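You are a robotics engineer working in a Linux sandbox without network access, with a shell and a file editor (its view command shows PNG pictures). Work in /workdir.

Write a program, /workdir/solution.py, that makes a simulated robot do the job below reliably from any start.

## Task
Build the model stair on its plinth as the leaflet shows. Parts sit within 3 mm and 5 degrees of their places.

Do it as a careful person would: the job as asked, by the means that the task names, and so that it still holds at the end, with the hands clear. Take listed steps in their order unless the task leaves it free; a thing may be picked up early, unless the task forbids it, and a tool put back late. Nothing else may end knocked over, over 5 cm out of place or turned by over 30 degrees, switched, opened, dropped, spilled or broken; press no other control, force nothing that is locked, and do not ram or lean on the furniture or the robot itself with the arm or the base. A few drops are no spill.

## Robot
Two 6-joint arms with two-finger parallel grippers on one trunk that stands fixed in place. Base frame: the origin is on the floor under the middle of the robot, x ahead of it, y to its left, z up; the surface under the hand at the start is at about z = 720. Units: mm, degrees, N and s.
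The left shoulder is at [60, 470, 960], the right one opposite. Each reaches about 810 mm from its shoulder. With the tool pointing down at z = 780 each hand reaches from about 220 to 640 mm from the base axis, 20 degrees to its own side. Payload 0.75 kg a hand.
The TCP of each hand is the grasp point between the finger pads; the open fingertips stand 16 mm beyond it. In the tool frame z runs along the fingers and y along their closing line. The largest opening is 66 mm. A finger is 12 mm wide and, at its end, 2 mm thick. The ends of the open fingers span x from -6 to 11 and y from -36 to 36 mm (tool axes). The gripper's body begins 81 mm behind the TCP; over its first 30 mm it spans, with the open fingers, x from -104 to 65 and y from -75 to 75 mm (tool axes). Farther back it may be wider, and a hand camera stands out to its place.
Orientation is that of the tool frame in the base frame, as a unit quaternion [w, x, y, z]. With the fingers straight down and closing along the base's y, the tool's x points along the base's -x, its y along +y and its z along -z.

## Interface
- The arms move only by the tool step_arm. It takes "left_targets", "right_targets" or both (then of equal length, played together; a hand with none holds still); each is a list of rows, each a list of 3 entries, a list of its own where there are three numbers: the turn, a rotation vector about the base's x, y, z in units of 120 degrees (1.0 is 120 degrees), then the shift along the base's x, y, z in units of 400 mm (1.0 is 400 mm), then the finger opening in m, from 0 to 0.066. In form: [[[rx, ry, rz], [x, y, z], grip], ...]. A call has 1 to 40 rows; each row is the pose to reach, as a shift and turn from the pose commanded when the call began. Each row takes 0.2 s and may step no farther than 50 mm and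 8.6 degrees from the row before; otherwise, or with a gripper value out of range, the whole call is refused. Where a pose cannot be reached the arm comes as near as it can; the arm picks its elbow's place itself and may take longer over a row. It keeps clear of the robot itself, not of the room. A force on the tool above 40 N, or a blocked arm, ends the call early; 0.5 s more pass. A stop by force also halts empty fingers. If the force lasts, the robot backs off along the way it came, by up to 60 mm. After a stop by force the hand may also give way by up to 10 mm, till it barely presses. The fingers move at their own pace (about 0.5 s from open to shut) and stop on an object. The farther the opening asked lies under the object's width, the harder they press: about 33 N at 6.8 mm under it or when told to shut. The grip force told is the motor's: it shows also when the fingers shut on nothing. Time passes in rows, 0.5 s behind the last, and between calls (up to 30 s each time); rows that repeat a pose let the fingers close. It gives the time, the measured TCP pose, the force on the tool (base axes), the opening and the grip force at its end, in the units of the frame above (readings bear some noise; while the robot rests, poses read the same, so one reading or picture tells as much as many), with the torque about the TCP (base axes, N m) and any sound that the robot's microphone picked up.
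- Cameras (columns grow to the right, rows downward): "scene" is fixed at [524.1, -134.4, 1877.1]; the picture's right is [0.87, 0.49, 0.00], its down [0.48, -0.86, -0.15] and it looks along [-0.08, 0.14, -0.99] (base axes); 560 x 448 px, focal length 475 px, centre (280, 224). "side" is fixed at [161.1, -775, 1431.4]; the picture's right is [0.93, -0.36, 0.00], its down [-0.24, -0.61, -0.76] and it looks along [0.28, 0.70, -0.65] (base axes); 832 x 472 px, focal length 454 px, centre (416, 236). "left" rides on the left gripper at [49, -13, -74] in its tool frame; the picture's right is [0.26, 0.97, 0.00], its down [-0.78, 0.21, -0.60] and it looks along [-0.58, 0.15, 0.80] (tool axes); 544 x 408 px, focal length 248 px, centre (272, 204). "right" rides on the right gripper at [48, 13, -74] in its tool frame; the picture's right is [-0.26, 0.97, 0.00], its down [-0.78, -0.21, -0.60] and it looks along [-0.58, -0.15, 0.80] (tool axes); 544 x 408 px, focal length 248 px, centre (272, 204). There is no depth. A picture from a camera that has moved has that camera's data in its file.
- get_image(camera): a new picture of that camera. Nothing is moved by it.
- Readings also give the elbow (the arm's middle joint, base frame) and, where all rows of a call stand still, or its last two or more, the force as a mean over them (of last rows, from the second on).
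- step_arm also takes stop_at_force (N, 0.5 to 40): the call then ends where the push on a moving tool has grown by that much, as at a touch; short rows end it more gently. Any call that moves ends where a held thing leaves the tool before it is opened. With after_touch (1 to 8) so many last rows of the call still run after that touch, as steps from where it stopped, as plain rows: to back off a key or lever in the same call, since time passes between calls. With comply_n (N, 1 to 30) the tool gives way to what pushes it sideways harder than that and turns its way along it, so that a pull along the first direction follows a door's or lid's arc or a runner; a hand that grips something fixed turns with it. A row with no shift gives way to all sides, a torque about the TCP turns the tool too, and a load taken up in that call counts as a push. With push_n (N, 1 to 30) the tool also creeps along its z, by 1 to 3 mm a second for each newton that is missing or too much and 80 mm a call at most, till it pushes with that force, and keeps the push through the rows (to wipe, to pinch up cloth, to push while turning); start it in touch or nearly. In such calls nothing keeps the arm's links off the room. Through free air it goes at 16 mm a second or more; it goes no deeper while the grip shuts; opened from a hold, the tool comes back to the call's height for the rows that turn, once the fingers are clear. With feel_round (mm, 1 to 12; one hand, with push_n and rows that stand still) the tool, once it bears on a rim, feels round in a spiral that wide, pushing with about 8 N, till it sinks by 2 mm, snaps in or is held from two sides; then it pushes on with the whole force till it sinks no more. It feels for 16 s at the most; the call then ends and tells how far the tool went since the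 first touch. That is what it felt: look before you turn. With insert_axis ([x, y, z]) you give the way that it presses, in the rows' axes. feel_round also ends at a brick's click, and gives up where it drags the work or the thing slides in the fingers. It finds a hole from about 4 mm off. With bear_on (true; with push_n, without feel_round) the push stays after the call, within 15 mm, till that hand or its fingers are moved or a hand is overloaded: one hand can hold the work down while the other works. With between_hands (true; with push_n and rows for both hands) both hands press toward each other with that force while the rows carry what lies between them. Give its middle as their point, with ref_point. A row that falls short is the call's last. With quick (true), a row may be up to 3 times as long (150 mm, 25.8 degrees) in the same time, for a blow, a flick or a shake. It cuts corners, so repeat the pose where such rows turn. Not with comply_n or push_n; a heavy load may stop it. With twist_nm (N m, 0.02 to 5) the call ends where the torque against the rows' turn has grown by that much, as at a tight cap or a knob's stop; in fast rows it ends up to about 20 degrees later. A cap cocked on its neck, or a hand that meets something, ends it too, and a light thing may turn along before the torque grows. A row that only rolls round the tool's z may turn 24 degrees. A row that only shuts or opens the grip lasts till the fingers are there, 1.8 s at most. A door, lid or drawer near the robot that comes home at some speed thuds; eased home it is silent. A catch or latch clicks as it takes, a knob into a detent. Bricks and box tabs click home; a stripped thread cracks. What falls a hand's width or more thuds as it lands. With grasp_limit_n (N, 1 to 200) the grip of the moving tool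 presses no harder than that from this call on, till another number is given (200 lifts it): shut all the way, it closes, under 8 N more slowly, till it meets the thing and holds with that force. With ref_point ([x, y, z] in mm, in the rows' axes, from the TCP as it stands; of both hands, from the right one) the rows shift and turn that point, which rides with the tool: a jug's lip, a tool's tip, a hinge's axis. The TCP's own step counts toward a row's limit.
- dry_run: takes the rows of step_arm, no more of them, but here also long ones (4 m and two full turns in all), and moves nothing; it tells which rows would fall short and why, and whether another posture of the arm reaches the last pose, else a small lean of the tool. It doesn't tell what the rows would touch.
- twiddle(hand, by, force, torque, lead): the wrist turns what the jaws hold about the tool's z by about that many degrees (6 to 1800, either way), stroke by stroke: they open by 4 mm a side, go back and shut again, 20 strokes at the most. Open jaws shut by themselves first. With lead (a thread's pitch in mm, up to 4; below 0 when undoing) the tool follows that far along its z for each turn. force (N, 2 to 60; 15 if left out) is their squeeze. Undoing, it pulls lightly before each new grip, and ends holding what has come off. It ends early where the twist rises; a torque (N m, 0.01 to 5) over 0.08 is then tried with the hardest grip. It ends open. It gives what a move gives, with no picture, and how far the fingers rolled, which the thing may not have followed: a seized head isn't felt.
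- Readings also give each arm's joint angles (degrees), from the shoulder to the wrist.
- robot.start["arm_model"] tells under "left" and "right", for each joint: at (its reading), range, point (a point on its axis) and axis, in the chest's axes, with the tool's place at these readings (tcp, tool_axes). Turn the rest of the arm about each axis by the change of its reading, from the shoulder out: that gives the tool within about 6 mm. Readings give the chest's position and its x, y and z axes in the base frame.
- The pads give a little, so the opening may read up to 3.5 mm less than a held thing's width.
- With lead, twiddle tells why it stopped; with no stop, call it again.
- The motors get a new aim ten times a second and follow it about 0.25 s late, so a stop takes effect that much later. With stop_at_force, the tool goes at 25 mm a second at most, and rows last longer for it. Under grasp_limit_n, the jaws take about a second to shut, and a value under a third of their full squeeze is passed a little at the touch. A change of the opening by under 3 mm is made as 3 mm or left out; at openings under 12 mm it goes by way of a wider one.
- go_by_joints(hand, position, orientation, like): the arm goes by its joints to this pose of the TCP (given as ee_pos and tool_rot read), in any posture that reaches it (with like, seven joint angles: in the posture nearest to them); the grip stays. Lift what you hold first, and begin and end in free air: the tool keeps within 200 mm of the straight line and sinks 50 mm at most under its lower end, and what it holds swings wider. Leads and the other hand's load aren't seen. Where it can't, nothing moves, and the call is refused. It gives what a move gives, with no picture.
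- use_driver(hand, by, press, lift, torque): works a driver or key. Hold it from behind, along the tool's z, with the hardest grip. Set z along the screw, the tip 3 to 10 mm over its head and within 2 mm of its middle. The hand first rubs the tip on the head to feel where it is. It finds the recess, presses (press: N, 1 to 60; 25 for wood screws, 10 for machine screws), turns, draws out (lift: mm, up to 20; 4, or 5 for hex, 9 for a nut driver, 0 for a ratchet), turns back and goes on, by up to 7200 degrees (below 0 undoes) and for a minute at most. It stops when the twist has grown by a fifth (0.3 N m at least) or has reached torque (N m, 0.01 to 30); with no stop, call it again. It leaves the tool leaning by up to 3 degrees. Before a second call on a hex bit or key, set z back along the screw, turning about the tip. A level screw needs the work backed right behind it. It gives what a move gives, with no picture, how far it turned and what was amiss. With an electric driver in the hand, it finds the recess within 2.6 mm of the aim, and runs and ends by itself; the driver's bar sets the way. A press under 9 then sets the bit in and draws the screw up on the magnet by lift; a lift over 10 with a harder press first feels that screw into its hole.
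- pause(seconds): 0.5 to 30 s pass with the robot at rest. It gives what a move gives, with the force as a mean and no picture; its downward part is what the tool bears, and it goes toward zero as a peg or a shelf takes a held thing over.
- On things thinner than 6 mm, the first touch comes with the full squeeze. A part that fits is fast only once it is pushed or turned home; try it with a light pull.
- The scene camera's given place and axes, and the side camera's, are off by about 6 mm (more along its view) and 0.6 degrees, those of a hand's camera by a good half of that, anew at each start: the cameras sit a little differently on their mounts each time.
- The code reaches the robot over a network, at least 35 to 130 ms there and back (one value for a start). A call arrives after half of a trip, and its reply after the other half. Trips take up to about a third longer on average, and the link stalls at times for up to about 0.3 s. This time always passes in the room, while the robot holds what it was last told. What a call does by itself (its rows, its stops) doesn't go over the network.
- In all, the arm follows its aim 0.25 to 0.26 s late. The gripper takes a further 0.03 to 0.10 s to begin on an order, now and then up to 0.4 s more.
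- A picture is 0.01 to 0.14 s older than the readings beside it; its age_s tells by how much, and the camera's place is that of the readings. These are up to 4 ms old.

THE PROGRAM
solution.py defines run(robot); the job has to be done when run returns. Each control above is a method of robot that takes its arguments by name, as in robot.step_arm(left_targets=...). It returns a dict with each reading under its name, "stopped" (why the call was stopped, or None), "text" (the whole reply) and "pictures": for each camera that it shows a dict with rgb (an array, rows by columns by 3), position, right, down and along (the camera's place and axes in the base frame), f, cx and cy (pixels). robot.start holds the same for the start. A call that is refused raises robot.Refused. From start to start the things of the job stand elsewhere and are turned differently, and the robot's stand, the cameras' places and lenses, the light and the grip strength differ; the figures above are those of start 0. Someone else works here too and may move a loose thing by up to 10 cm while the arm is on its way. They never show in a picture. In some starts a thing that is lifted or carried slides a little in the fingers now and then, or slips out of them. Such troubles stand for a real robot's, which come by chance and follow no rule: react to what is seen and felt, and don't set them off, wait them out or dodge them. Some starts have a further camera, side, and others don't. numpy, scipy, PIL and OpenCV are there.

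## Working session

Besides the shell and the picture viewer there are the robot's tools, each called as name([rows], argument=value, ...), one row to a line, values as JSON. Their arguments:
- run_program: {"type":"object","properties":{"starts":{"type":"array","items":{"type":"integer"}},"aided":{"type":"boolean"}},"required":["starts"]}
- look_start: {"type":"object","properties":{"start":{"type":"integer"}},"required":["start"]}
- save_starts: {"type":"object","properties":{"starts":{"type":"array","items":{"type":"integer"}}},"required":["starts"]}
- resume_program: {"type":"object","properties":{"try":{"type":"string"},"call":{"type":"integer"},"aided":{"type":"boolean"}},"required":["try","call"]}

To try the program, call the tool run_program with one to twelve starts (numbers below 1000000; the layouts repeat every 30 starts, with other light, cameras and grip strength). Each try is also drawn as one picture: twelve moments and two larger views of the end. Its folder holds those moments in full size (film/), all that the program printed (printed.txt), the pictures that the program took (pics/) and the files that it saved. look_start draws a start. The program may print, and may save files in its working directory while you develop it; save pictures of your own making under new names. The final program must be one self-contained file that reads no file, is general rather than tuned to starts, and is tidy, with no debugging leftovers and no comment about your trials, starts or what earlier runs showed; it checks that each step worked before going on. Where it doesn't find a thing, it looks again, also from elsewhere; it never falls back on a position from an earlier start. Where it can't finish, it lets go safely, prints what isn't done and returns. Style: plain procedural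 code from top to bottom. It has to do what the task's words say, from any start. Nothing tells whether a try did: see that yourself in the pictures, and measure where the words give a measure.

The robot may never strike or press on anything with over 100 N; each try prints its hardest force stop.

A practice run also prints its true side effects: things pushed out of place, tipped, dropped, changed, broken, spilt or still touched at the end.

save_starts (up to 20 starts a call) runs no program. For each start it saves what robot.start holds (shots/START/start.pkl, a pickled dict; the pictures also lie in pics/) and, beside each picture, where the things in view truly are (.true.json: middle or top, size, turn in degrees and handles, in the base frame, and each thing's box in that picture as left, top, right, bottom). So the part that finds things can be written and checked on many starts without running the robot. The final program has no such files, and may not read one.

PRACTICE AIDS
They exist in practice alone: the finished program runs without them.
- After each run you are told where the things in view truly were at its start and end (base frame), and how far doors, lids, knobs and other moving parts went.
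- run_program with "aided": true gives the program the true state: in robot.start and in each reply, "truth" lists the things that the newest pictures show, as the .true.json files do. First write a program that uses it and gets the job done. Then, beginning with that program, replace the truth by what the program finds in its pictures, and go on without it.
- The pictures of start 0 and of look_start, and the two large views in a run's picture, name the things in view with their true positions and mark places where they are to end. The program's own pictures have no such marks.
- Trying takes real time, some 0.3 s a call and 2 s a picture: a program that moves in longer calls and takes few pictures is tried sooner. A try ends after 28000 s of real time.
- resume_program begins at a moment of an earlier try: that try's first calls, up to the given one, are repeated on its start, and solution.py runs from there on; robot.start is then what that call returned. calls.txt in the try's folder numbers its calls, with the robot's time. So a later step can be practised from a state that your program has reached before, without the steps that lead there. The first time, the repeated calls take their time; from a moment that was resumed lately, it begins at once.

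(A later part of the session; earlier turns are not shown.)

```bash
cd /workdir; ls; ls runs | tail -5; wc -l src/*.py devhook.py; cat runs/014_start0/log.txt | cut -c1-220 | head -150
```

```text
__pycache__
ba.py
build.py
dev.py
devhook.py
geo.py
mont.py
old
olddev.py
pics
plot.py
runs
sh.py
shots
shw.py
solution.py
src
start0
tmp
x.txt
xlib.py
010_start0
011_start0
012_start0
013_start0
014_start0
  217 src/a_geom.py
  190 src/b_arm.py
  164 src/c_kit.py
  208 src/d_see.py
  243 src/e_plan.py
  193 src/f_look.py
  264 src/g_job.py
   56 devhook.py
 1535 total
[0 0|0] mount left [-2.19  2.56  4.14 -0.21  0.02  0.48] 0.86
[1 5|1] mount right [-0.55  0.56  1.89 -0.27  0.04  0.31] 0.83
[3 10|3]    #1 scene bench n 522 q 0.56 x [-10.82  53.74   3.79   0.06   0.16   0.55] sd [0.4  0.45 1.94 0.21 0.31 0.08]
[3 10|4]    #2 scene bench n 549 q 0.59 x [-0.02 -0.12  0.03  0.07  0.09 -0.01] sd [0.4  0.4  1.93 0.2  0.32 0.08]
[4 10|5]    #3 scene leaflet n 144 q 0.77 x [ 1.06 21.84  2.26  0.04  0.41 13.61] sd [0.81 1.27 1.75 0.25 0.23 0.24]
[4 10|5] survey tread 1 [np.float64(0.59), np.float64(0.55), np.float64(0.48)] (array([-175.03,  394.39,   11.75]), array([-0.01,  0.09,  4.6 ]))
[4 10|6] survey tread 2 [np.float64(0.54), np.float64(0.54), np.float64(0.42)] (array([-169.35,  316.23,   11.92]), array([0.01, 0.07, 6.6 ]))
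[4 10|7] survey tread 3 [np.float64(0.54), np.float64(0.42), np.float64(0.41)] (array([-165.22,  228.93,   11.81]), array([  0.03,   0.06, -12.89]))
[4 10|7] survey tread 4 [np.float64(0.53), np.float64(0.42), np.float64(0.22)] (array([-162.8 ,  141.14,   11.79]), array([0.02, 0.05, 0.3 ]))
[4 10|8] survey handrail [np.float64(0.37), np.float64(0.32), np.float64(0.27)] (array([-157.11,  -70.36,    0.04]), array([  -0.13,   -0.01, -163.73]))
[4 10|8] survey lower cap [np.float64(0.45), np.float64(0.42), np.float64(0.4)] (array([-239.63, -479.12,    0.06]), array([  0.01,  -0.01, 137.75]))
[4 10|9] survey upper cap [np.float64(0.42), np.float64(0.38), np.float64(0.37)] (array([-212.85, -254.09,    0.02]), array([  0.01,   0.01, 113.06]))
[4 10|9] travel left [-24.2  -27.92 145.11  -1.41  30.6   62.08] 1
[6 20|12]    #4 left None n 490 q 0.76 x [13.38 -2.12  2.94 -2.41  1.76  2.25] sd [0.54 0.86 0.67 0.16 0.34 0.11]
[6 20|12] travel left [-70.93  52.42  60.07  57.18  80.26  80.16] 1
[8 26|14]    #5 left None n 910 q 0.74 x [ 0.91  0.81 -1.62  0.31  0.23 -0.12] sd [0.19 0.11 0.18 0.06 0.09 0.08]
[8 26|14] travel left [  2.32  45.62  72.96 -45.01  92.55 -40.82] 1
[11 37|17]    #6 left None n 344 q 0.81 x [ 2.72 -1.45  3.05 -0.48 -0.5   0.05] sd [0.18 0.28 0.28 0.2  0.19 0.09]
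[11 37|17] travel left [ -46.99   50.81   61.96   38.13   94.38 -125.76] 1
[13 43|19]    #7 left None n 81 q 0.66 x [ 0.14 -0.3  -0.8  -0.05 -0.05 -0.08] sd [0.22 0.97 0.64 0.26 0.23 0.19]
[13 43|19] calibrated left 4 [ -0.21   0.02  -0.31   2.82   0.     0.75 -11.48  -2.17   3.23   0.03   0.09  -0.07  -0.3    0.01   0.22  -0.21  -0.11   0.01  -0.07   0.01  -0.07  -0.02  -0.01  -0.  ]
[13 43|19] travel left [  0. -45. 130.   0.  80.   0.] 1
[14 48|20] travel right [ 25.59 -13.17 131.85  25.67  37.49 -40.78] 1
[16 51|21]    #8 right None n 432 q 0.76 x [ 0.   -2.78 -6.89 -0.41  0.5   0.5 ] sd [0.35 0.27 0.43 0.18 0.28 0.15]
[16 51|21] travel right [  66.68   55.1    43.53  -42.8    69.48 -126.72] 1
[18 59|24]    #9 right None n 814 q 0.74 x [ 3.54 -3.25  0.76 -0.18  0.07 -0.61] sd [0.15 0.18 0.2  0.14 0.16 0.09]
[18 59|24] travel right [ 18.47  41.43  63.04  29.42  83.24 148.57] 2
[21 74|28]    #10 right None n 386 q 0.79 x [ 0.43  1.2   0.82  0.34 -0.   -0.  ] sd [0.21 0.25 0.24 0.14 0.2  0.13]
[21 74|28] travel right [-10.47  42.42  79.37  56.03  81.84 126.13] 2
[23 78|29]    #11 right None n 538 q 0.65 x [ 0.47  0.05 -0.05 -0.07  0.04 -0.04] sd [0.16 0.24 0.26 0.1  0.15 0.06]
[23 78|29] calibrated right 4 [ 0.38 -0.07  0.22 -0.05 -1.03  0.67 -4.08  0.19  3.65  0.01 -0.05  0.13 -0.41  0.02 -0.09 -0.04 -0.12  0.01 -0.09 -0.02 -0.01  0.01 -0.   -0.02]
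[23 78|29] travel right [  0. -45. 130.   0.  80.   0.] 1
[24 86|31] STATE plain string call 24
[24 86|33] PLAN plain string 2.04 right at [  0. -56. 109.] dir [ 0.   0.3 -0.9] cl [-1.  0.  0.]
[25 89|33] travel right [  8.46  26.6   86.58  21.76  66.31 -91.17] 1
[27 94|35]    #12 right None n 277 q 0.7 x [ 0.13  0.06 -0.03 -0.01  0.03 -0.07] sd [0.28 0.41 0.28 0.14 0.19 0.12]
[27 94|35]    #13 right plain string n 156 q 0.4 x [-3.54 -0.38 -0.02  0.03 -2.73 -0.24] sd [0.29 0.69 0.66 0.34 0.31 0.32]
[29 98|36]   steer right 2 [-1.19  0.64  0.41 -0.03  0.04  0.25] 1.5
[30 98|36]    #14 right None n 296 q 0.69 x [ 0.12 -0.01  0.21  0.04  0.03 -0.03] sd [0.24 0.53 0.26 0.12 0.17 0.11]
[30 98|36]    #15 right plain string n 204 q 0.18 x [-0.36  0.13 -0.04  0.04  0.14  0.13] sd [0.22 0.64 0.59 0.26 0.29 0.21]
[32 103|37] travel right [ -6.44  27.91 102.2   54.3   65.4  -42.62] 2
[34 108|39]    #16 right None n 362 q 0.66 x [-0.04 -0.3  -0.32  0.08  0.07 -0.02] sd [0.23 0.21 0.27 0.13 0.17 0.08]
[34 108|41] inspect plain string [np.float64(0.08), np.float64(0.05), np.float64(0.05), np.float64(0.04), np.float64(0.04)]
[34 108|41] travel right [  0. -45. 130.   0.  80.   0.] 2
[36 116|43] travel left [-59.56  52.41  49.55  14.39  27.37 119.24] 1
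[38 123|45]    #17 left None n 320 q 0.71 x [-0.32  0.38  0.14  0.02  0.07 -0.05] sd [0.19 0.19 0.55 0.09 0.14 0.09]
[38 123|47] inspect plain string [np.float64(0.19), np.float64(0.09), np.float64(0.06), np.float64(0.05), np.float64(0.04)]
[38 123|47] travel left [  0. -45. 130.   0.  80.   0.] 2
[41 137|51] travel right [ 13.14  19.83  97.71  33.79  53.84 -50.2 ] 1
[43 141|53]    #18 right None n 335 q 0.73 x [-0.3   0.   -0.01 -0.02 -0.02  0.1 ] sd [0.17 0.45 0.36 0.12 0.15 0.07]
[43 141|60] inspect plain string [np.float64(0.27), np.float64(0.25), np.float64(0.2), np.float64(0.16), np.float64(0.11), np.float64(0.1), np.float64(0.09), np.float64(0.08), np.float64(0.07), np.float64(0.06), np.float
[43 141|60]    #19 right plain string n 214 q 0.45 x [ 0.39  0.1  -0.68 -0.19 -0.05  0.05] sd [0.44 0.33 0.63 0.27 0.7  0.54]
[43 141|62] PLAN plain string 2.05 right at [  0. -56. 109.] dir [ 0.   0.3 -0.9] cl [-1.  0.  0.]
[44 152|64] travel right [  9.05  24.61  88.15  20.35  65.85 -88.56] 1
[46 155|65]    #20 right None n 294 q 0.71 x [ 0.13 -0.09  0.01 -0.02  0.01 -0.05] sd [0.23 0.38 0.31 0.12 0.14 0.11]
[46 155|65]    #21 right plain string n 167 q 0.47 x [ 0.32 -2.31 -0.45  0.33 -2.48  1.68] sd [0.18 0.61 0.72 0.34 0.33 0.31]
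[49 161|66]   steer right 3 [ 0.96 -0.08  0.14 -0.2  -0.44  0.05] 1.5
[50 161|67]    #22 right None n 292 q 0.69 x [ 0.11  0.04  0.12  0.03  0.01 -0.04] sd [0.23 0.48 0.26 0.11 0.14 0.1 ]
[50 161|67]    #23 right plain string n 160 q 0.13 x [-0.2  -0.29 -0.09 -0.01 -0.    0.1 ] sd [0.21 0.55 0.63 0.25 0.29 0.27]
[52 166|68] travel right [  1.21  35.73  77.    32.49  80.38 -63.83] 1
[54 169|69]    #24 right None n 350 q 0.74 x [ 0.09  0.07  0.07 -0.02  0.02 -0.02] sd [0.18 0.21 0.34 0.11 0.14 0.09]
[54 169|71] inspect plain string [np.float64(0.23), np.float64(0.19), np.float64(0.12), np.float64(0.1), np.float64(0.1)]
[54 169|71] travel right [  0. -45. 130.   0.  80.   0.] 1
[56 176|73] travel left [-59.85  52.94  47.26  13.79  29.15 119.83] 1
[58 184|75]    #25 left None n 322 q 0.73 x [-0.03  0.04 -0.01  0.02  0.02 -0.  ] sd [0.2  0.17 0.52 0.09 0.15 0.1 ]
[58 184|77] inspect plain string [np.float64(0.2), np.float64(0.08), np.float64(0.06), np.float64(0.06), np.float64(0.06)]
[58 184|77] travel left [  0. -45. 130.   0.  80.   0.] 1
[61 196|82] travel right [ 27.51   4.37 121.11 -18.24  26.65  48.79] 2
[63 200|83]    #26 right None n 255 q 0.71 x [ 0.14 -0.46 -0.08  0.02  0.05 -0.07] sd [0.24 0.23 0.32 0.13 0.16 0.1 ]
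[63 200|88] inspect plain string [np.float64(0.19), np.float64(0.17), np.float64(0.15), np.float64(0.15), np.float64(0.13), np.float64(0.12), np.float64(0.09), np.float64(0.07), np.float64(0.07), np.float64(0.05), np.flo
[63 200|88] travel right [  0. -45. 130.   0.  80.   0.] 2
[65 210|90] travel left [-57.75  54.54  45.63 -13.18  25.88 -78.47] 1
[67 217|92]    #27 left None n 387 q 0.74 x [-0.35 -0.13  0.17  0.01 -0.04 -0.1 ] sd [0.17 0.18 0.27 0.11 0.13 0.09]
[67 217|97] inspect plain string [np.float64(0.06), np.float64(0.03), np.float64(0.02), np.float64(0.02), np.float64(0.02), np.float64(0.02), np.float64(0.02), np.float64(0.02), np.float64(0.02), np.float64(0.02), np.flo
[67 217|97] travel left [  0. -45. 130.   0.  80.   0.] 1
[69 231|100] travel right [ 11.1   19.14  98.82  34.15  54.52 -52.38] 1
[71 234|102]    #28 right None n 393 q 0.73 x [-0.17  0.07  0.02 -0.02 -0.01  0.08] sd [0.16 0.2  0.27 0.1  0.13 0.06]
[71 234|109] inspect plain string [np.float64(0.28), np.float64(0.27), np.float64(0.22), np.float64(0.21), np.float64(0.19), np.float64(0.15), np.float64(0.06), np.float64(0.05), np.float64(0.05), np.float64(0.04), np.fl
[71 234|110]    #29 right plain string n 195 q 0.52 x [-3.   -0.04 -0.25 -0.26 -0.58  0.17] sd [0.45 0.18 0.8  0.57 0.89 0.2 ]
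[71 234|111] PLAN plain string 10.06 right at [  0. -66. 117.] dir [1. 0. 0.] cl [ 0. -1. -0.] -> left at [  0. -16.  79.] dir [ 0.  -0.6 -0.8] cl [-1.  0. -0.]
[72 246|113] travel right [  14.67   56.45   47.03   -0.56   76.43 -165.9 ] 2
[74 253|115]    #30 right None n 89 q 0.52 x [ 0.    0.05  0.05 -0.03  0.03 -0.03] sd [0.34 0.43 0.51 0.15 0.15 0.12]
[74 253|115]    #31 right plain string n 100 q 0.02 x [-3.17 -0.87  0.45 -0.24 -0.19 -1.24] sd [1.19 0.96 1.93 1.42 1.47 1.39]
[76 258|117] travel right [  -3.89   47.12   62.69   35.43   85.22 -108.14] 2
[78 263|118]    #32 right None n 294 q 0.63 x [ 0.16 -0.16  0.05 -0.01 -0.02 -0.01] sd [0.32 0.33 0.29 0.1  0.12 0.1 ]
[78 263|119] inspect plain string [np.float64(0.33), np.float64(0.31), np.float64(0.26), np.float64(0.26), np.float64(0.18)]
[78 263|120]    #33 right plain string n 71 q 0.61 x [-0.01  0.03 -0.01  0.01 -0.02 -0.  ] sd [0.62 1.36 1.65 0.93 0.54 0.91]
[78 263|121] PLAN plain string 2.06 right at [  0. -56. 109.] dir [ 0.   0.3 -0.9] cl [-1.  0.  0.]
[79 268|122] travel right [   9.9    29.41   79.88   19.97   77.35 -110.55] 2
[81 270|123]    #34 right None n 226 q 0.76 x [-0.08 -0.09 -0.02  0.01 -0.02  0.03] sd [0.3  0.3  0.38 0.11 0.13 0.1 ]
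[81 270|123]    #35 right plain string n 226 q 0.17 x [ 3.8   0.43 -0.13  0.24  0.1   2.46] sd [0.5  0.94 0.76 0.66 0.4  0.67]
[83 275|124] travel right [ -4.72  40.61  78.1   43.54  89.59 -33.64] 1
[85 280|126]    #36 right None n 355 q 0.69 x [-0.14 -0.14 -0.    0.05 -0.04  0.05] sd [0.17 0.18 0.3  0.1  0.13 0.07]
[85 280|128] inspect plain string [np.float64(0.23), np.float64(0.16), np.float64(0.15), np.float64(0.12), np.float64(0.12)]
[85 280|128] travel right [  0. -45. 130.   0.  80.   0.] 1
[87 287|129] travel left [-55.33  55.27  45.09 -26.4   33.53 -67.97] 1
[89 294|131]    #37 left None n 408 q 0.71 x [-0.12  0.03  0.26 -0.01 -0.01 -0.05] sd [0.19 0.15 0.28 0.1  0.12 0.09]
[89 294|133] inspect plain string [np.float64(0.05), np.float64(0.05), np.float64(0.02), np.float64(0.02), np.float64(0.02)]
[89 294|133] travel left [  0. -45. 130.   0.  80.   0.] 1
[92 305|137] travel right [ 32.09  14.17 101.91  -6.45  43.92   8.87] 1
[94 309|138]    #38 right None n 447 q 0.75 x [-0.1  -0.12  0.13 -0.01  0.01  0.09] sd [0.16 0.26 0.34 0.12 0.13 0.06]
[94 309|144] inspect plain string [np.float64(0.16), np.float64(0.15), np.float64(0.07), np.float64(0.06), np.float64(0.05), np.float64(0.05), np.float64(0.04), np.float64(0.04), np.float64(0.04), np.float64(0.03), np.fl
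[94 309|144] travel right [  0. -45. 130.   0.  80.   0.] 1
[96 320|146] travel left [-52.57  46.95  57.4  -22.77  27.   -96.89] 1
[98 327|148]    #39 left None n 658 q 0.74 x [-0.11  0.09  0.07  0.06  0.06  0.01] sd [0.14 0.14 0.25 0.1  0.08 0.06]
[98 327|154] inspect plain string [np.float64(0.15), np.float64(0.09), np.float64(0.07), np.float64(0.06), np.float64(0.06), np.float64(0.05), np.float64(0.05), np.float64(0.04), np.float64(0.03), np.float64(0.03), np.fl
[98 327|154] travel left [  0. -45. 130.   0.  80.   0.] 1
[100 340|156] travel right [ 11.09  19.14  98.82  34.16  54.53 -52.43] 1
[102 343|157]    #40 right None n 406 q 0.71 x [-0.14 -0.2  -0.22 -0.05 -0.01  0.06] sd [0.16 0.2  0.26 0.09 0.12 0.06]
[102 343|165] inspect plain string [np.float64(0.26), np.float64(0.26), np.float64(0.24), np.float64(0.22), np.float64(0.12), np.float64(0.1), np.float64(0.06), np.float64(0.06), np.float64(0.06), np.float64(0.04), np.fl
[102 343|166]    #41 right plain string n 287 q 0.34 x [ 0.01 -0.01  0.   -0.01  0.01 -0.  ] sd [0.31 0.15 0.5  0.2  0.29 0.24]
[102 343|168] PLAN plain string 2.07 right at [  0. -56. 109.] dir [ 0.   0.3 -0.9] cl [-1.  0.  0.]
[103 355|170] travel right [  8.44  26.    85.57  21.43  67.98 -90.5 ] 2
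[105 359|171]    #42 right None n 243 q 0.71 x [ 0.14  0.    0.03 -0.    0.01 -0.04] sd [0.26 0.48 0.31 0.11 0.12 0.11]
[105 359|171]    #43 right plain string n 183 q 0.69 x [-0.18 -1.73 -1.68  1.99 -0.63  0.1 ] sd [0.16 0.66 0.64 0.38 0.26 0.24]
[107 363|172]   steer right 2 [-0.2  -0.58 -0.8  -0.09  0.    0.01] 1.5
[108 363|173]    #44 right None n 242 q 0.69 x [-0.14  0.01  0.25  0.02  0.05 -0.05] sd [0.25 0.49 0.27 0.1  0.12 0.1 ]
[108 363|173]    #45 right plain string n 218 q 0.32 x [-0.5   0.04 -0.33 -0.01 -0.18  0.3 ] sd [0.17 0.55 0.54 0.31 0.19 0.19]
[109 365|173]   steer right 1 [-0.92 -0.06  0.83 -0.03 -0.18  0.16] 1.5
[109 365|173]   seen plain string [ 0.36  0.92 -0.37  1.94 -0.79  0.4 ]
[113 372|175]   steer right 3 [ 0.55 -0.68 -0.24 -0.02  0.15  0.14] 0.9
[114 373|175]   closed 13.3 for 14.2 tool moved [ 0.95 -0.78 -0.13 -0.03  0.01  0.03]
[116 376|177]    #46 right None n 186 q 0.69 x [ 0.11 -0.03  0.08  0.01  0.02 -0.05] sd [0.24 0.53 0.31 0.11 0.12 0.11]
[116 376|177]    #47 right plain string n 139 q 0.52 x [-0.92  0.79 -0.13 -1.48  0.68 -0.33] sd [0.21 0.76 0.82 0.93 0.24 0.39]
[116 376|177]   in hand 0.52 [-2.44  0.32  1.14 -0.54  1.44  0.54] 13.3
[116 376|178] PLAN plain string 0.05 right at [  0. -58. 109.] dir [ 0.   0.4 -0.9] cl [-1. -0. -0.]
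[116 376|180] travel right [ 43.81  52.78  39.72  15.7   73.51 -50.04] 3
[118 387|184] travel left [-22.77  45.96  67.87 -51.09  71.51  16.52] 1
[121 392|187]    #48 right None n 278 q 0.84 x [ 0.07  0.19 -0.23 -0.05 -0.02 -0.  ] sd [0.2  0.28 0.34 0.1  0.1  0.09]
[121 392|187]    #49 left None n 449 q 0.77 x [ 0.05  0.16 -0.22  0.    0.02  0.02] sd [0.13 0.17 0.24 0.1  0.12 0.05]
[121 392|187]    #50 right plain string n 129 q 0.64 x [ 0.15  0.57  0.25 -0.48 -0.09  0.24] sd [0.17 0.75 0.63 1.18 0.25 0.35]
[121 392|187]    #51 left plain string n 275 q 0.55 x [ 0.34  1.14 -2.81 -0.72  0.19 -0.31] sd [0.12 0.22 0.73 0.36 0.16 0.11]
[121 392|187]   at [ 2.35 16.54 34.74 -0.35  0.23 -0.04]
[125 400|190]   steer right 3 [ 1.47 -0.1   2.33  0.11 -0.13  0.13] 0.7
[127 400|190]    #52 right None n 164 q 0.8 x [-0.33 -0.04 -0.29 -0.02 -0.05 -0.02] sd [0.17 0.31 0.31 0.11 0.09 0.09]
[127 400|190]    #53 left None n 416 q 0.75 x [ 0.06 -0.06  0.01  0.01  0.02  0.03] sd [0.12 0.14 0.21 0.09 0.11 0.05]
[127 400|190]    #54 right plain string n 57 q 0.31 x [ 0.   -0.04 -0.13  0.01 -0.02 -0.02] sd [0.18 0.36 0.43 0.34 0.16 0.15]
[127 400|190]    #55 left plain string n 283 q 0.62 x [ 0.28  0.31 -0.79 -0.19  0.02 -0.22] sd [0.11 0.26 0.61 0.3  0.14 0.1 ]
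[127 400|190]   at [ 2.93  1.47 15.82  0.1  -0.18 -0.08]
[131 407|193]   steer right 3 [-0.08  0.57  0.96  0.14  0.09 -0.02] 0.7
[134 411|195]    #56 right None n 122 q 0.76 x [ 0.15 -0.06 -0.15 -0.   -0.05 -0.02] sd [0.15 0.29 0.27 0.12 0.09 0.09]
[134 411|195]    #57 left None n 381 q 0.73 x [-0.06 -0.14  0.07 -0.    0.03  0.01] sd [0.12 0.13 0.2  0.08 0.1  0.05]
[134 411|195]    #58 right plain string n 33 q 0.16 x [-0.04 -0.22 -0.25  0.23 -0.02  0.01] sd [0.23 0.38 0.41 0.6  0.24 0.24]
[134 411|195]    #59 left plain string n 237 q 0.48 x [ 0.04 -0.21 -1.5  -0.77  0.02 -0.2 ] sd [0.14 0.36 0.65 0.42 0.21 0.14]
[134 411|195]   lower 15.32 -> 6.29 off [-0.25  0.03  5.03 -0.82 -0.    0.  ] aside [0. 0. 0.]
[137 415|197]    #60 right None n 126 q 0.75 x [-0.06  0.12 -0.02 -0.   -0.03 -0.02] sd [0.16 0.29 0.27 0.11 0.08 0.09]
[137 415|197]    #61 left None n 382 q 0.73 x [-0.05 -0.07  0.02  0.    0.03  0.01] sd [0.12 0.12 0.18 0.08 0.1  0.05]
[137 415|197]    #62 right plain string n 26 q 0.03 x [-0.01 -0.06 -0.11  0.03 -0.   -0.  ] sd [0.24 0.52 0.48 0.81 0.29 0.26]
[137 415|197]    #63 left plain string n 237 q 0.47 x [-0.46 -1.24 -1.93 -1.33  0.24 -0.05] sd [0.15 0.41 0.63 0.44 0.23 0.16]
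[137 415|197]   lower 6.29 -> 5.22 off [-0.37  0.05  3.86 -0.89 -0.21  0.14] aside [0. 0. 0.]
```

```bash
cd /workdir; cat src/a_geom.py src/b_arm.py
```

```text
"""Builds the model stair with two arms, guided by the hand cameras. Lengths are in mm, angles in degrees."""
import os; os.environ["OMP_NUM_THREADS"] = os.environ["OPENBLAS_NUM_THREADS"] = "1"  #D
import cv2
import numpy as np
from scipy.linalg import block_diag
from scipy.sparse.csgraph import dijkstra
from scipy.spatial import ConvexHull
from scipy.spatial.distance import cdist
from scipy.spatial.transform import Rotation

# ---------------------------------------------------------------- rigid frames

EX, EY, EZ = np.eye(3)
CROSS = np.cross(np.eye(3), np.eye(3)[:, None]).reshape(3, 9)


def turn(vector):
    K = (np.radians(vector) @ CROSS).reshape(np.shape(vector) + (3,))
    angle = np.radians(size(vector))[..., None, None] + 1e-12
    return np.eye(3) + np.sin(angle) / angle * K + 2 * (np.sin(angle / 2) / angle) ** 2 * (K @ K)


def turn_of(R):
    R = R[..., :3, :3]
    return np.degrees(Rotation.from_matrix(R.reshape(-1, 3, 3)).as_rotvec()).reshape(R.shape[:-1])


def frame(p=(0, 0, 0), R=np.eye(3)):
    p = np.asarray(p, float)
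    T = np.zeros(np.broadcast_shapes(p.shape[:-1], R.shape[:-2]) + (4, 4))
    T[..., :3, :3], T[..., :3, 3], T[..., 3, 3] = R, p, 1
    return T


def spin(axis, angle):
    return frame(R=turn(np.multiply.outer(angle, axis)))


def inverse(T):
    R = np.swapaxes(T[..., :3, :3], -1, -2)
    return frame(-(R @ T[..., :3, 3:])[..., 0], R)


def carry(T, points):
    points = np.asarray(points, float)
    if points.ndim == 1:
        return T[..., :3, :3] @ points + T[..., :3, 3]
    return points @ np.swapaxes(T[..., :3, :3], -1, -2) + T[..., None, :3, 3]


def motion(x, pivot=np.zeros(3)):
    """The rigid motion that turns by x[3:] about pivot and shifts by x[:3]."""
    R = turn(x[..., 3:])
    return frame(pivot + x[..., :3] - R @ pivot, R)


def gap(A, B, pivot=None):
    """The shift and turn, about pivot (B's origin if left out), that take frame B to frame A."""
    pivot = B[:3, 3] if pivot is None else pivot
    M = A @ inverse(B)
    return np.concatenate([carry(M, pivot) - pivot, turn_of(M)], -1)


def unit(v):
    return v / (np.linalg.norm(v, axis=-1, keepdims=True) + 1e-12)


def size(v):
    return np.linalg.norm(v, axis=-1)


def variances(*deviations):
    return np.diag(np.square(np.array(deviations, float)))


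# ---------------------------------------------------------------- solid shapes and their edges

BENCH, WHITE, OAK, WALNUT, BOARD, HOLE, BLACK, PAPER = range(8)


def hull(corners, stuff):
    """A convex piece from its corners: its bounding planes and its edges."""
    corners = np.array(corners, float)
    planes = ConvexHull(corners).equations
    planes = planes[np.unique(np.round(planes, 4) + 0.0, axis=0, return_index=True)[1]]
    on = np.abs(corners @ planes[:, :3].T + planes[:, 3]) < 0.02
    edges = [(corners[i], corners[j]) for i in range(len(corners)) for j in range(i) if (on[i] & on[j]).sum() > 1]
    return dict(planes=planes, edges=edges, stuff=stuff, corners=corners)


def corners_of(x0, x1, y0, y1, z0, z1):
    return [(x, y, z) for x in (x0, x1) for y in (y0, y1) for z in {z0, z1}]


def blocks(boxes, stuff, cuts=()):
    """Convex pieces that fill boxes (x0, x1, y0, y1, z0, z1) less the boxes in cuts."""
    boxes = [np.reshape(b, (3, 2)).astype(float) for b in boxes]
    for cut in cuts:
        cut, kept = np.reshape(cut, (3, 2)), []
        for b in boxes:
            if (np.minimum(b[:, 1], cut[:, 1]) - np.maximum(b[:, 0], cut[:, 0]) < 1e-6).any():
                kept.append(b)
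                continue
            for axis in (2, 1, 0):
                for side, sign in ((0, 1), (1, -1)):
                    if sign * (cut[axis, side] - b[axis, side]) > 1e-6:
                        kept.append(b.copy())
                        kept[-1][axis, 1 - side] = b[axis, side] = cut[axis, side]
        boxes = kept
    return [hull(corners_of(*b.ravel()), stuff) for b in boxes]


def thinned(points, spacing):
    """The indices of one point from each occupied cell of a grid."""
    return np.sort(np.unique(np.round(points / spacing + 0.13), axis=0, return_index=True)[1])


def shape(pieces, lathes=(), holes=(), step=2.5):
    """A thing's shape. Lathes are (x, y, [(z, radius), ...], stuff), holes (x, y, z, radius), both upright."""
    edges = [edge for piece in pieces for edge in piece['edges']]
    pieces, rounds = list(pieces), []
    ring = [(np.cos(a), np.sin(a)) for a in np.arange(8) * np.pi / 4]
    for x, y, profile, stuff in lathes:
        for (z0, r0), (z1, r1) in zip(profile, profile[1:]):
            if z1 > z0:
                pieces.append(hull([(x + 0.96 * r * c, y + 0.96 * r * s, z) for z, r in ((z0, r0), (z1, r1))
                                    for c, s in ring], stuff))
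                n = max(1, round(np.hypot(z1 - z0, r1 - r0) / step))
                rounds += [(x, y, z0 + (z1 - z0) * t, r0 + (r1 - r0) * t, (r1 - r0) / (z1 - z0), stuff)
                           for t in (np.arange(n) + 0.5) / n]
    count = max(len(p['planes']) for p in pieces)
    planes = np.array([np.vstack([p['planes']] + [p['planes'][:1]] * (count - len(p['planes']))) for p in pieces])
    lows, highs = (np.array([end(p['corners'], 0) for p in pieces]) for end in (np.min, np.max))
    form = dict(planes=planes, stuff=np.array([p['stuff'] for p in pieces]), lows=lows, highs=highs, low=lows.min(0),
                high=highs.max(0), rounds=np.reshape(rounds, (-1, 6)), corners=np.vstack([p['corners'] for p in pieces]),
                step=step)
    points, tangents = [np.zeros((0, 3))], [np.zeros((0, 3))]
    for a, b in edges:
        n = max(1, round(size(b - a) / step))
        points.append(a + np.outer((np.arange(n) + 0.5) / n, b - a))
        tangents.append(np.tile(unit(b - a), (n, 1)))
    points, tangents = np.vstack(points), np.vstack(tangents)
    u = unit(np.cross(tangents, [0.31, 0.57, 0.76]))
    v = np.cross(tangents, u)
    filled = sum((depth_in(form, points + 0.1 * (u * np.cos(a) + v * np.sin(a))) > 0).astype(int)
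                 for a in np.arange(16) * np.pi / 8 + 0.1)
    keep = np.flatnonzero((filled > 0) & (filled < 16) & (filled != 8))
    keep = keep[thinned(points[keep], step / 2)]
    rims = np.reshape([(x + r * np.cos(a), y + r * np.sin(a), z, -np.sin(a), np.cos(a), 0)
                       for x, y, z, r in holes for a in np.arange(12) * np.pi / 6], (-1, 6))
    form.update(points=np.vstack([points[keep], rims[:, :3]]), tangents=np.vstack([tangents[keep], rims[:, 3:]]),
                rim=np.arange(len(keep) + len(rims)) >= len(keep))
    return form


def heights_over(form, points):
    """How far each point (in the shape's frame) lies outside the farthest plane of each piece."""
    planes = form['planes']
    return ((points @ planes[..., :3].reshape(-1, 3).T).reshape(len(points), *planes.shape[:2]) + planes[..., 3]).max(2)


def depth_in(form, points):
    return -heights_over(form, points).min(1)


def skin_of(form, spacing):
    """Points that stand for a shape when it is moved among others."""
    axes = [np.linspace(a, b, int((b - a) / (2 * spacing)) + 2) for a, b in zip(form['low'], form['high'])]
    inner = np.stack(np.meshgrid(*axes), -1).reshape(-1, 3)
    points = np.vstack([form['corners'], form['points'], form['rounds'][:, :3], inner[depth_in(form, inner) > -0.1]])
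    return points[thinned(points, spacing)]


def room(balls, radii, bodies, enough=30.0):
    """For each set of balls (set by ball by 3) its least distance from the bodies, up to enough."""
    points, radii = balls.reshape(-1, 3), np.broadcast_to(radii, balls.shape[:-1]).ravel()
    least, near_each = np.full(len(points), float(enough)), radii + enough
    low, high = (points - near_each[:, None]).min(0), (points + near_each[:, None]).max(0)
    for form, T in bodies:
        middle, half = carry(T, (form['low'] + form['high']) / 2), np.abs(T[:3, :3]) @ (form['high'] - form['low']) / 2
        if (middle - half > high).any() or (middle + half < low).any():
            continue
        near = np.flatnonzero(np.abs(points[:, 1] - middle[1]) < half[1] + near_each)
        for axis in (0, 2):
            near = near[np.abs(points[near, axis] - middle[axis]) < half[axis] + near_each[near]]
        local = (points[near] - T[:3, 3]) @ T[:3, :3]
        rough = size(np.maximum(np.maximum(form['low'] - local, local - form['high']), 0)) - radii[near]
        keep = rough < np.maximum(least.reshape(len(balls), -1).min(1)[near // balls.shape[1]], 0)
        near, local = near[keep], local[keep]
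        if len(near):
            boxed = size(np.maximum(np.maximum(form['lows'] - local[:, None], local[:, None] - form['highs']), 0))
            apart = np.maximum(heights_over(form, local), np.where(boxed > 0, boxed, -99)).min(1)
            least[near] = np.minimum(least[near], apart - radii[near])
    return least.reshape(len(balls), -1).min(1)


def cast(bodies, origin, rays):
    """Where rays from origin first meet a body: the multiple of each ray, the stuff and the face's normal."""
    reach, stuff, normal = np.full(len(rays), 1e6), np.full(len(rays), BENCH), np.tile(EZ, (len(rays), 1))
    for form, T in bodies:
        o, d = (origin - T[:3, 3]) @ T[:3, :3], rays @ T[:3, :3] + 1e-9
        a, b = (form['low'] - o) / d, (form['high'] - o) / d
        near = np.flatnonzero(np.maximum(np.minimum(a, b).max(1), 0) < np.minimum(np.maximum(a, b).min(1), reach))
        if not len(near):
            continue
        planes = form['planes']
        slope = (d[near] @ planes[..., :3].reshape(-1, 3).T).reshape(len(near), *planes.shape[:2])
        t = -(planes[..., :3] @ o + planes[..., 3]) / slope
        entries = np.where(slope < 0, t, -1e9)
        enter = entries.max(2)
        enter[(enter > np.where(slope > 0, t, 1e9).min(2)) | (enter < 0)] = 1e7
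        piece, rows = enter.argmin(1), np.arange(len(near))
        first = enter[rows, piece] < reach[near]
        rows, piece, near = rows[first], piece[first], near[first]
        reach[near], stuff[near] = enter[rows, piece], form['stuff'][piece]
        normal[near] = planes[piece, entries[rows, piece].argmax(1), :3] @ T[:3, :3].T
    return reach, stuff, normal
# ---------------------------------------------------------------- the arms
# Joint angles are waist, shoulder, elbow and three of the wrist, each counted about +z or +y of its link.

SHOULDERS = dict(left=(60, 470, 960), right=(60, -470, 960))
LOWEST, HIGHEST = np.array([-150, -70, 24, -166, 10, -166]), np.array([150, 66, 170, 166, 112, 166])
PLAY = np.array([0.15, 0.9, 0.45, 0.08, 0.08, 0.05])
LEVERS = np.array([11, 11, 9, 3.5, 4.5, 2.5])
ARM_DOUBT = variances(1.2, 1, 1, 3, 3, 3, 14, 14, 10, 0.5, 0.5, 0.7, 1, 1, 1, 0.4, 0.4, 0.4, 0.5, 0.5, 0.5, 0.12, 0.12, 0.12)
WIDEST = 66


def links_of(q):
    """The frames of upper arm, forearm and tool, seen from the shoulder."""
    waist, shoulder, elbow, roll, pitch, twist = np.moveaxis(q, -1, 0)
    upper = spin(EZ, waist) @ spin(EY, shoulder)
    fore = upper @ frame((60, 0, 300)) @ spin(EY, elbow)
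    return upper, fore, fore @ frame(300 * EZ) @ spin(EZ, roll) @ spin(EY, pitch) @ spin(EZ, twist) @ frame(199.7 * EZ)


def joints_of(T):
    """The joint angles for tool frames seen from the shoulder; what is out of reach gives a straight elbow."""
    x, y, z = np.moveaxis(carry(T, -199.7 * EZ), -1, 0)
    upper, crook = np.hypot(60, 300), np.arctan2(60, 300)
    bend = np.arccos(np.clip((x * x + y * y + z * z - upper ** 2 - 300 ** 2) / (600 * upper), -1, 1))
    lean = np.arctan2(np.hypot(x, y), z) - np.arctan2(300 * np.sin(bend), upper + 300 * np.cos(bend))
    waist = np.arctan2(y, x)
    R = (spin(EY, -np.degrees(lean + bend)) @ spin(EZ, -np.degrees(waist)) @ T)[..., :3, :3]
    return np.degrees(np.stack([waist, lean - crook, bend + crook, np.arctan2(R[..., 1, 2], R[..., 0, 2]),
                                np.arccos(np.clip(R[..., 2, 2], -1, 1)), np.arctan2(R[..., 2, 1], -R[..., 2, 0])], -1))


def leeway(q):
    return np.minimum(q - LOWEST, HIGHEST - q).min(-1)


def tool_at(arm, q, errors=None):
    """Where the tool truly is at joint readings q.

    The errors are six joint offsets and the shifts and turns of the shoulder, of the tool, and of the tool just here."""
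    e = arm['errors'] if errors is None else errors
    return arm['base'] @ motion(e[..., 6:12]) @ links_of(q + e[..., :6])[2] @ motion(e[..., 12:18] + e[..., 18:])


def joints_for(arm, T):
    e = arm['errors']
    return joints_of(inverse(arm['base'] @ motion(e[6:12])) @ T @ inverse(motion(e[12:18] + e[18:]))) - e[:6]


def tool(arm):
    return tool_at(arm, arm['q'])


def finger_shape(side, whole):
    tip, heel = corners_of(-1.6, 8.5, 0, 1.9, 16, 16), corners_of(-19.5, 18.1, 5.1, 24.1, -33.3, -33.3)
    knuckle = corners_of(-26, 30.5, 6, 27, -52, -42) + corners_of(-21, 22, 8.5, 28, -57, -57)
    pieces = [tip + heel, heel + knuckle, corners_of(-20.6, 20.3, 8.5, 27.5, -81, -57)]
    return shape([hull(np.multiply(p, (1, side, 1)), BLACK) for p in pieces[:3 if whole else 1]], step=3 if whole else 1.5)


def palm_shape(side):
    return shape(blocks([(-23, 26, -75, 75, -112, -81), (-36, 36, -60, 60, -114, -107), (-40, 25, -28, 28, -215, -112),
                         (45, 66, 13 * side - 12, 13 * side + 12, -92, -70), (-112, -62, -23, 23, -137, -93),
                         (-70, -36, -15, 15, -150, -115)], BLACK), step=8)


FINGERS = {side: finger_shape(side, True) for side in (1, -1)}
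BLADES = {side: finger_shape(side, False) for side in (1, -1)}
PALMS = dict(left=palm_shape(-1), right=palm_shape(1))
UPPER_ARM = shape(blocks([(-30, 30, -36, 36, -30, 330), (30, 90, -36, 36, 265, 335)], BLACK), step=20)
FOREARM = shape(blocks([(-32, 32, -36, 36, -30, 325)], BLACK), step=20)
FINGER_SKIN = skin_of(FINGERS[1], 6)
PALM_SKINS = {name: skin_of(form, 14) for name, form in PALMS.items()}
UPPER_SKIN, FORE_SKIN = skin_of(UPPER_ARM, 35), skin_of(FOREARM, 30)


def finger_points(opening):
    """Points on both fingers in the tool frame, for one opening or for each of several."""
    one = FINGER_SKIN + np.multiply.outer(opening, EY / 2)[..., None, :]
    return np.concatenate([one, one * (1, -1, 1)], -2)


def hand_bodies(name, T, opening):
    return [(FINGERS[side], T @ frame(side * opening / 2 * EY)) for side in (1, -1)] + [(PALMS[name], T)]


def limbs_at(arm, q):
    upper, fore, _ = links_of(q + arm['errors'][:6])
    base = arm['base'] @ motion(arm['errors'][6:12])
    return base @ upper, base @ fore


def arm_bodies(arm):
    upper, fore = limbs_at(arm, arm['q'])
    return hand_bodies(arm['name'], tool(arm), arm['width']) + [(UPPER_ARM, upper), (FOREARM, fore)]


def read_tool(reading, name):
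    w, x, y, z = reading[name + '_tool_rot']
    return frame(np.subtract(reading[name + '_ee_pos'], SHOULDERS[name]), Rotation.from_quat([x, y, z, w]).as_matrix())


def camera_of(picture):
    axes = np.array([picture['right'], picture['down'], picture['along']]).T
    return frame(picture['position'], Rotation.from_matrix(axes).as_matrix())


def new_arm(start, name, errors, span):
    """All that is known of an arm; its errors are that span of the world's."""
    T = read_tool(start, name)
    mount = inverse(frame(SHOULDERS[name]) @ T) @ camera_of(start['pictures'][name])
    q = joints_of(T)
    return dict(name=name, base=frame(SHOULDERS[name]), q=q, aim=q, width=start[name + '_width'], opening=WIDEST,
                held=None, read_mount=mount, mount=mount, errors=errors[span], span=span, lead=np.c_[np.zeros(6), PLAY],
                lead_doubt=np.array([variances(0.7, 0.25 * play) for play in PLAY]))


def take_readings(world, reply):
    """Notes where the arms are; the error that a tool has just where it stands fades as it moves on."""
    for name, arm in world['arms'].items():
        q, local = joints_of(read_tool(reply, name)), slice(arm['span'].stop - 6, arm['span'].stop)
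        kept = np.exp(-size((q - arm['q']) * LEVERS) / 150)
        world['errors'][local] *= kept
        world['doubt'][local] *= kept
        world['doubt'][:, local] *= kept
        world['doubt'][local, local] += (1 - kept ** 2) * ARM_DOUBT[18:, 18:]
        arm.update(q=q, width=reply[name + '_width'])
    return reply


def send(world, arm, aims, pace=1.0, **options):
    """Leads an arm's aim through joint angles, in rows of a length that goes with pace."""
    rows, begin = [], links_of(arm['aim'])[2]
    for a, b in zip([arm['aim']] + list(aims), aims):
        way = links_of(np.linspace(a, b, 25))[2]
        shift, twist = size(np.diff(way[:, :3, 3], axis=0)), size(turn_of(way[1:] @ inverse(way[:-1])))
        count = int(24 * max(shift.max() / 46, twist.max() / 8, np.abs(b - a).max() / 24 / 12) / pace) + 1
        rows += list(np.linspace(a, b, count + 1)[1:])
    while rows:
        batch, rows = np.array(rows[:40]), rows[40:]
        steps = gap(links_of(batch)[2], begin)
        targets = [[list(step[3:] / 120), list(step[:3] / 400), arm['opening'] / 1000] for step in steps]
        reply = take_readings(world, world['robot'].step_arm(**{arm['name'] + '_targets': targets}, **options))
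        arm['aim'], begin = batch[-1], links_of(batch[-1])[2]
        if reply['stopped']:
            log('STOPPED', arm['name'], reply['stopped'], reply[arm['name'] + '_ft_force'])  #D
            arm['aim'] = arm['q'] + arm['lead'][:, 0]
            arm['lead_doubt'][:, 0, 0] += 0.3
            return False
    return True


def drive(world, arm, path, pace=1.0, learn=True):
    """Takes the joints through path. Each is led by its sag and by the play of its friction, and let go at the end."""
    start, (sag, play) = arm['q'], arm['lead'].T
    aims, heading = [], np.zeros(6)
    for a, b in zip([start] + list(path), path):
        turned = np.where(np.abs(b - a) > 0.012, np.sign(b - a), heading)
        if (turned != heading).any():
            aims.append(a + sag + play * turned)
        heading = turned
        aims.append(b + sag + play * heading)
    if not send(world, arm, aims + [aims[-1]] * 2 + [path[-1] + sag], pace):
        return False
    miss, moved = path[-1] - arm['q'], np.abs(arm['q'] - start) > 0.03
    trace('drive', arm['name'], start, path[-1], arm['q'], heading, arm['lead'].copy(), learn, arm['held'] and arm['held']['name'])  #D
    arm['lead_doubt'][:, 0, 0] += (0.02 * np.abs(path[-1] - start).max()) ** 2
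    for j in np.flatnonzero(heading * learn * (moved | (np.abs(miss) > 0.06))):
        slope, doubt = np.array([1, heading[j]]), arm['lead_doubt'][j]
        gain = doubt @ slope / (slope @ doubt @ slope + (0.1 if j < 3 else 0.3) ** 2)
        arm['lead'][j] += gain * np.clip(miss[j], -1.5, 1.5)
        arm['lead_doubt'][j] = doubt - np.outer(gain, slope @ doubt) + variances(0.03, 0.03 * PLAY[j])
    return True


def glide(world, arm, *poses, pace=0.3, learn=True):
    """Moves the tool in straight lines through poses."""
    way = [tool(arm)]
    for T in poses:
        step, begin = gap(T, way[-1]), way[-1]
        count = int(max(size(step[:3]) / 20, size(step[3:]) / 4)) + 1
        way += list(motion(np.outer(np.arange(1, count + 1) / count, step), begin[:3, 3]) @ begin)
    path = joints_for(arm, np.array(way[1:]))
    if leeway(path).min() < -6 or np.abs(np.diff(np.vstack([arm['q'], path]), axis=0)).max() > 40:
        return False
    return drive(world, arm, path, pace, learn)


def set_fingers(world, arm, opening):
    arm['opening'] = min(opening, WIDEST)
    send(world, arm, [arm['aim']] * 3)
```

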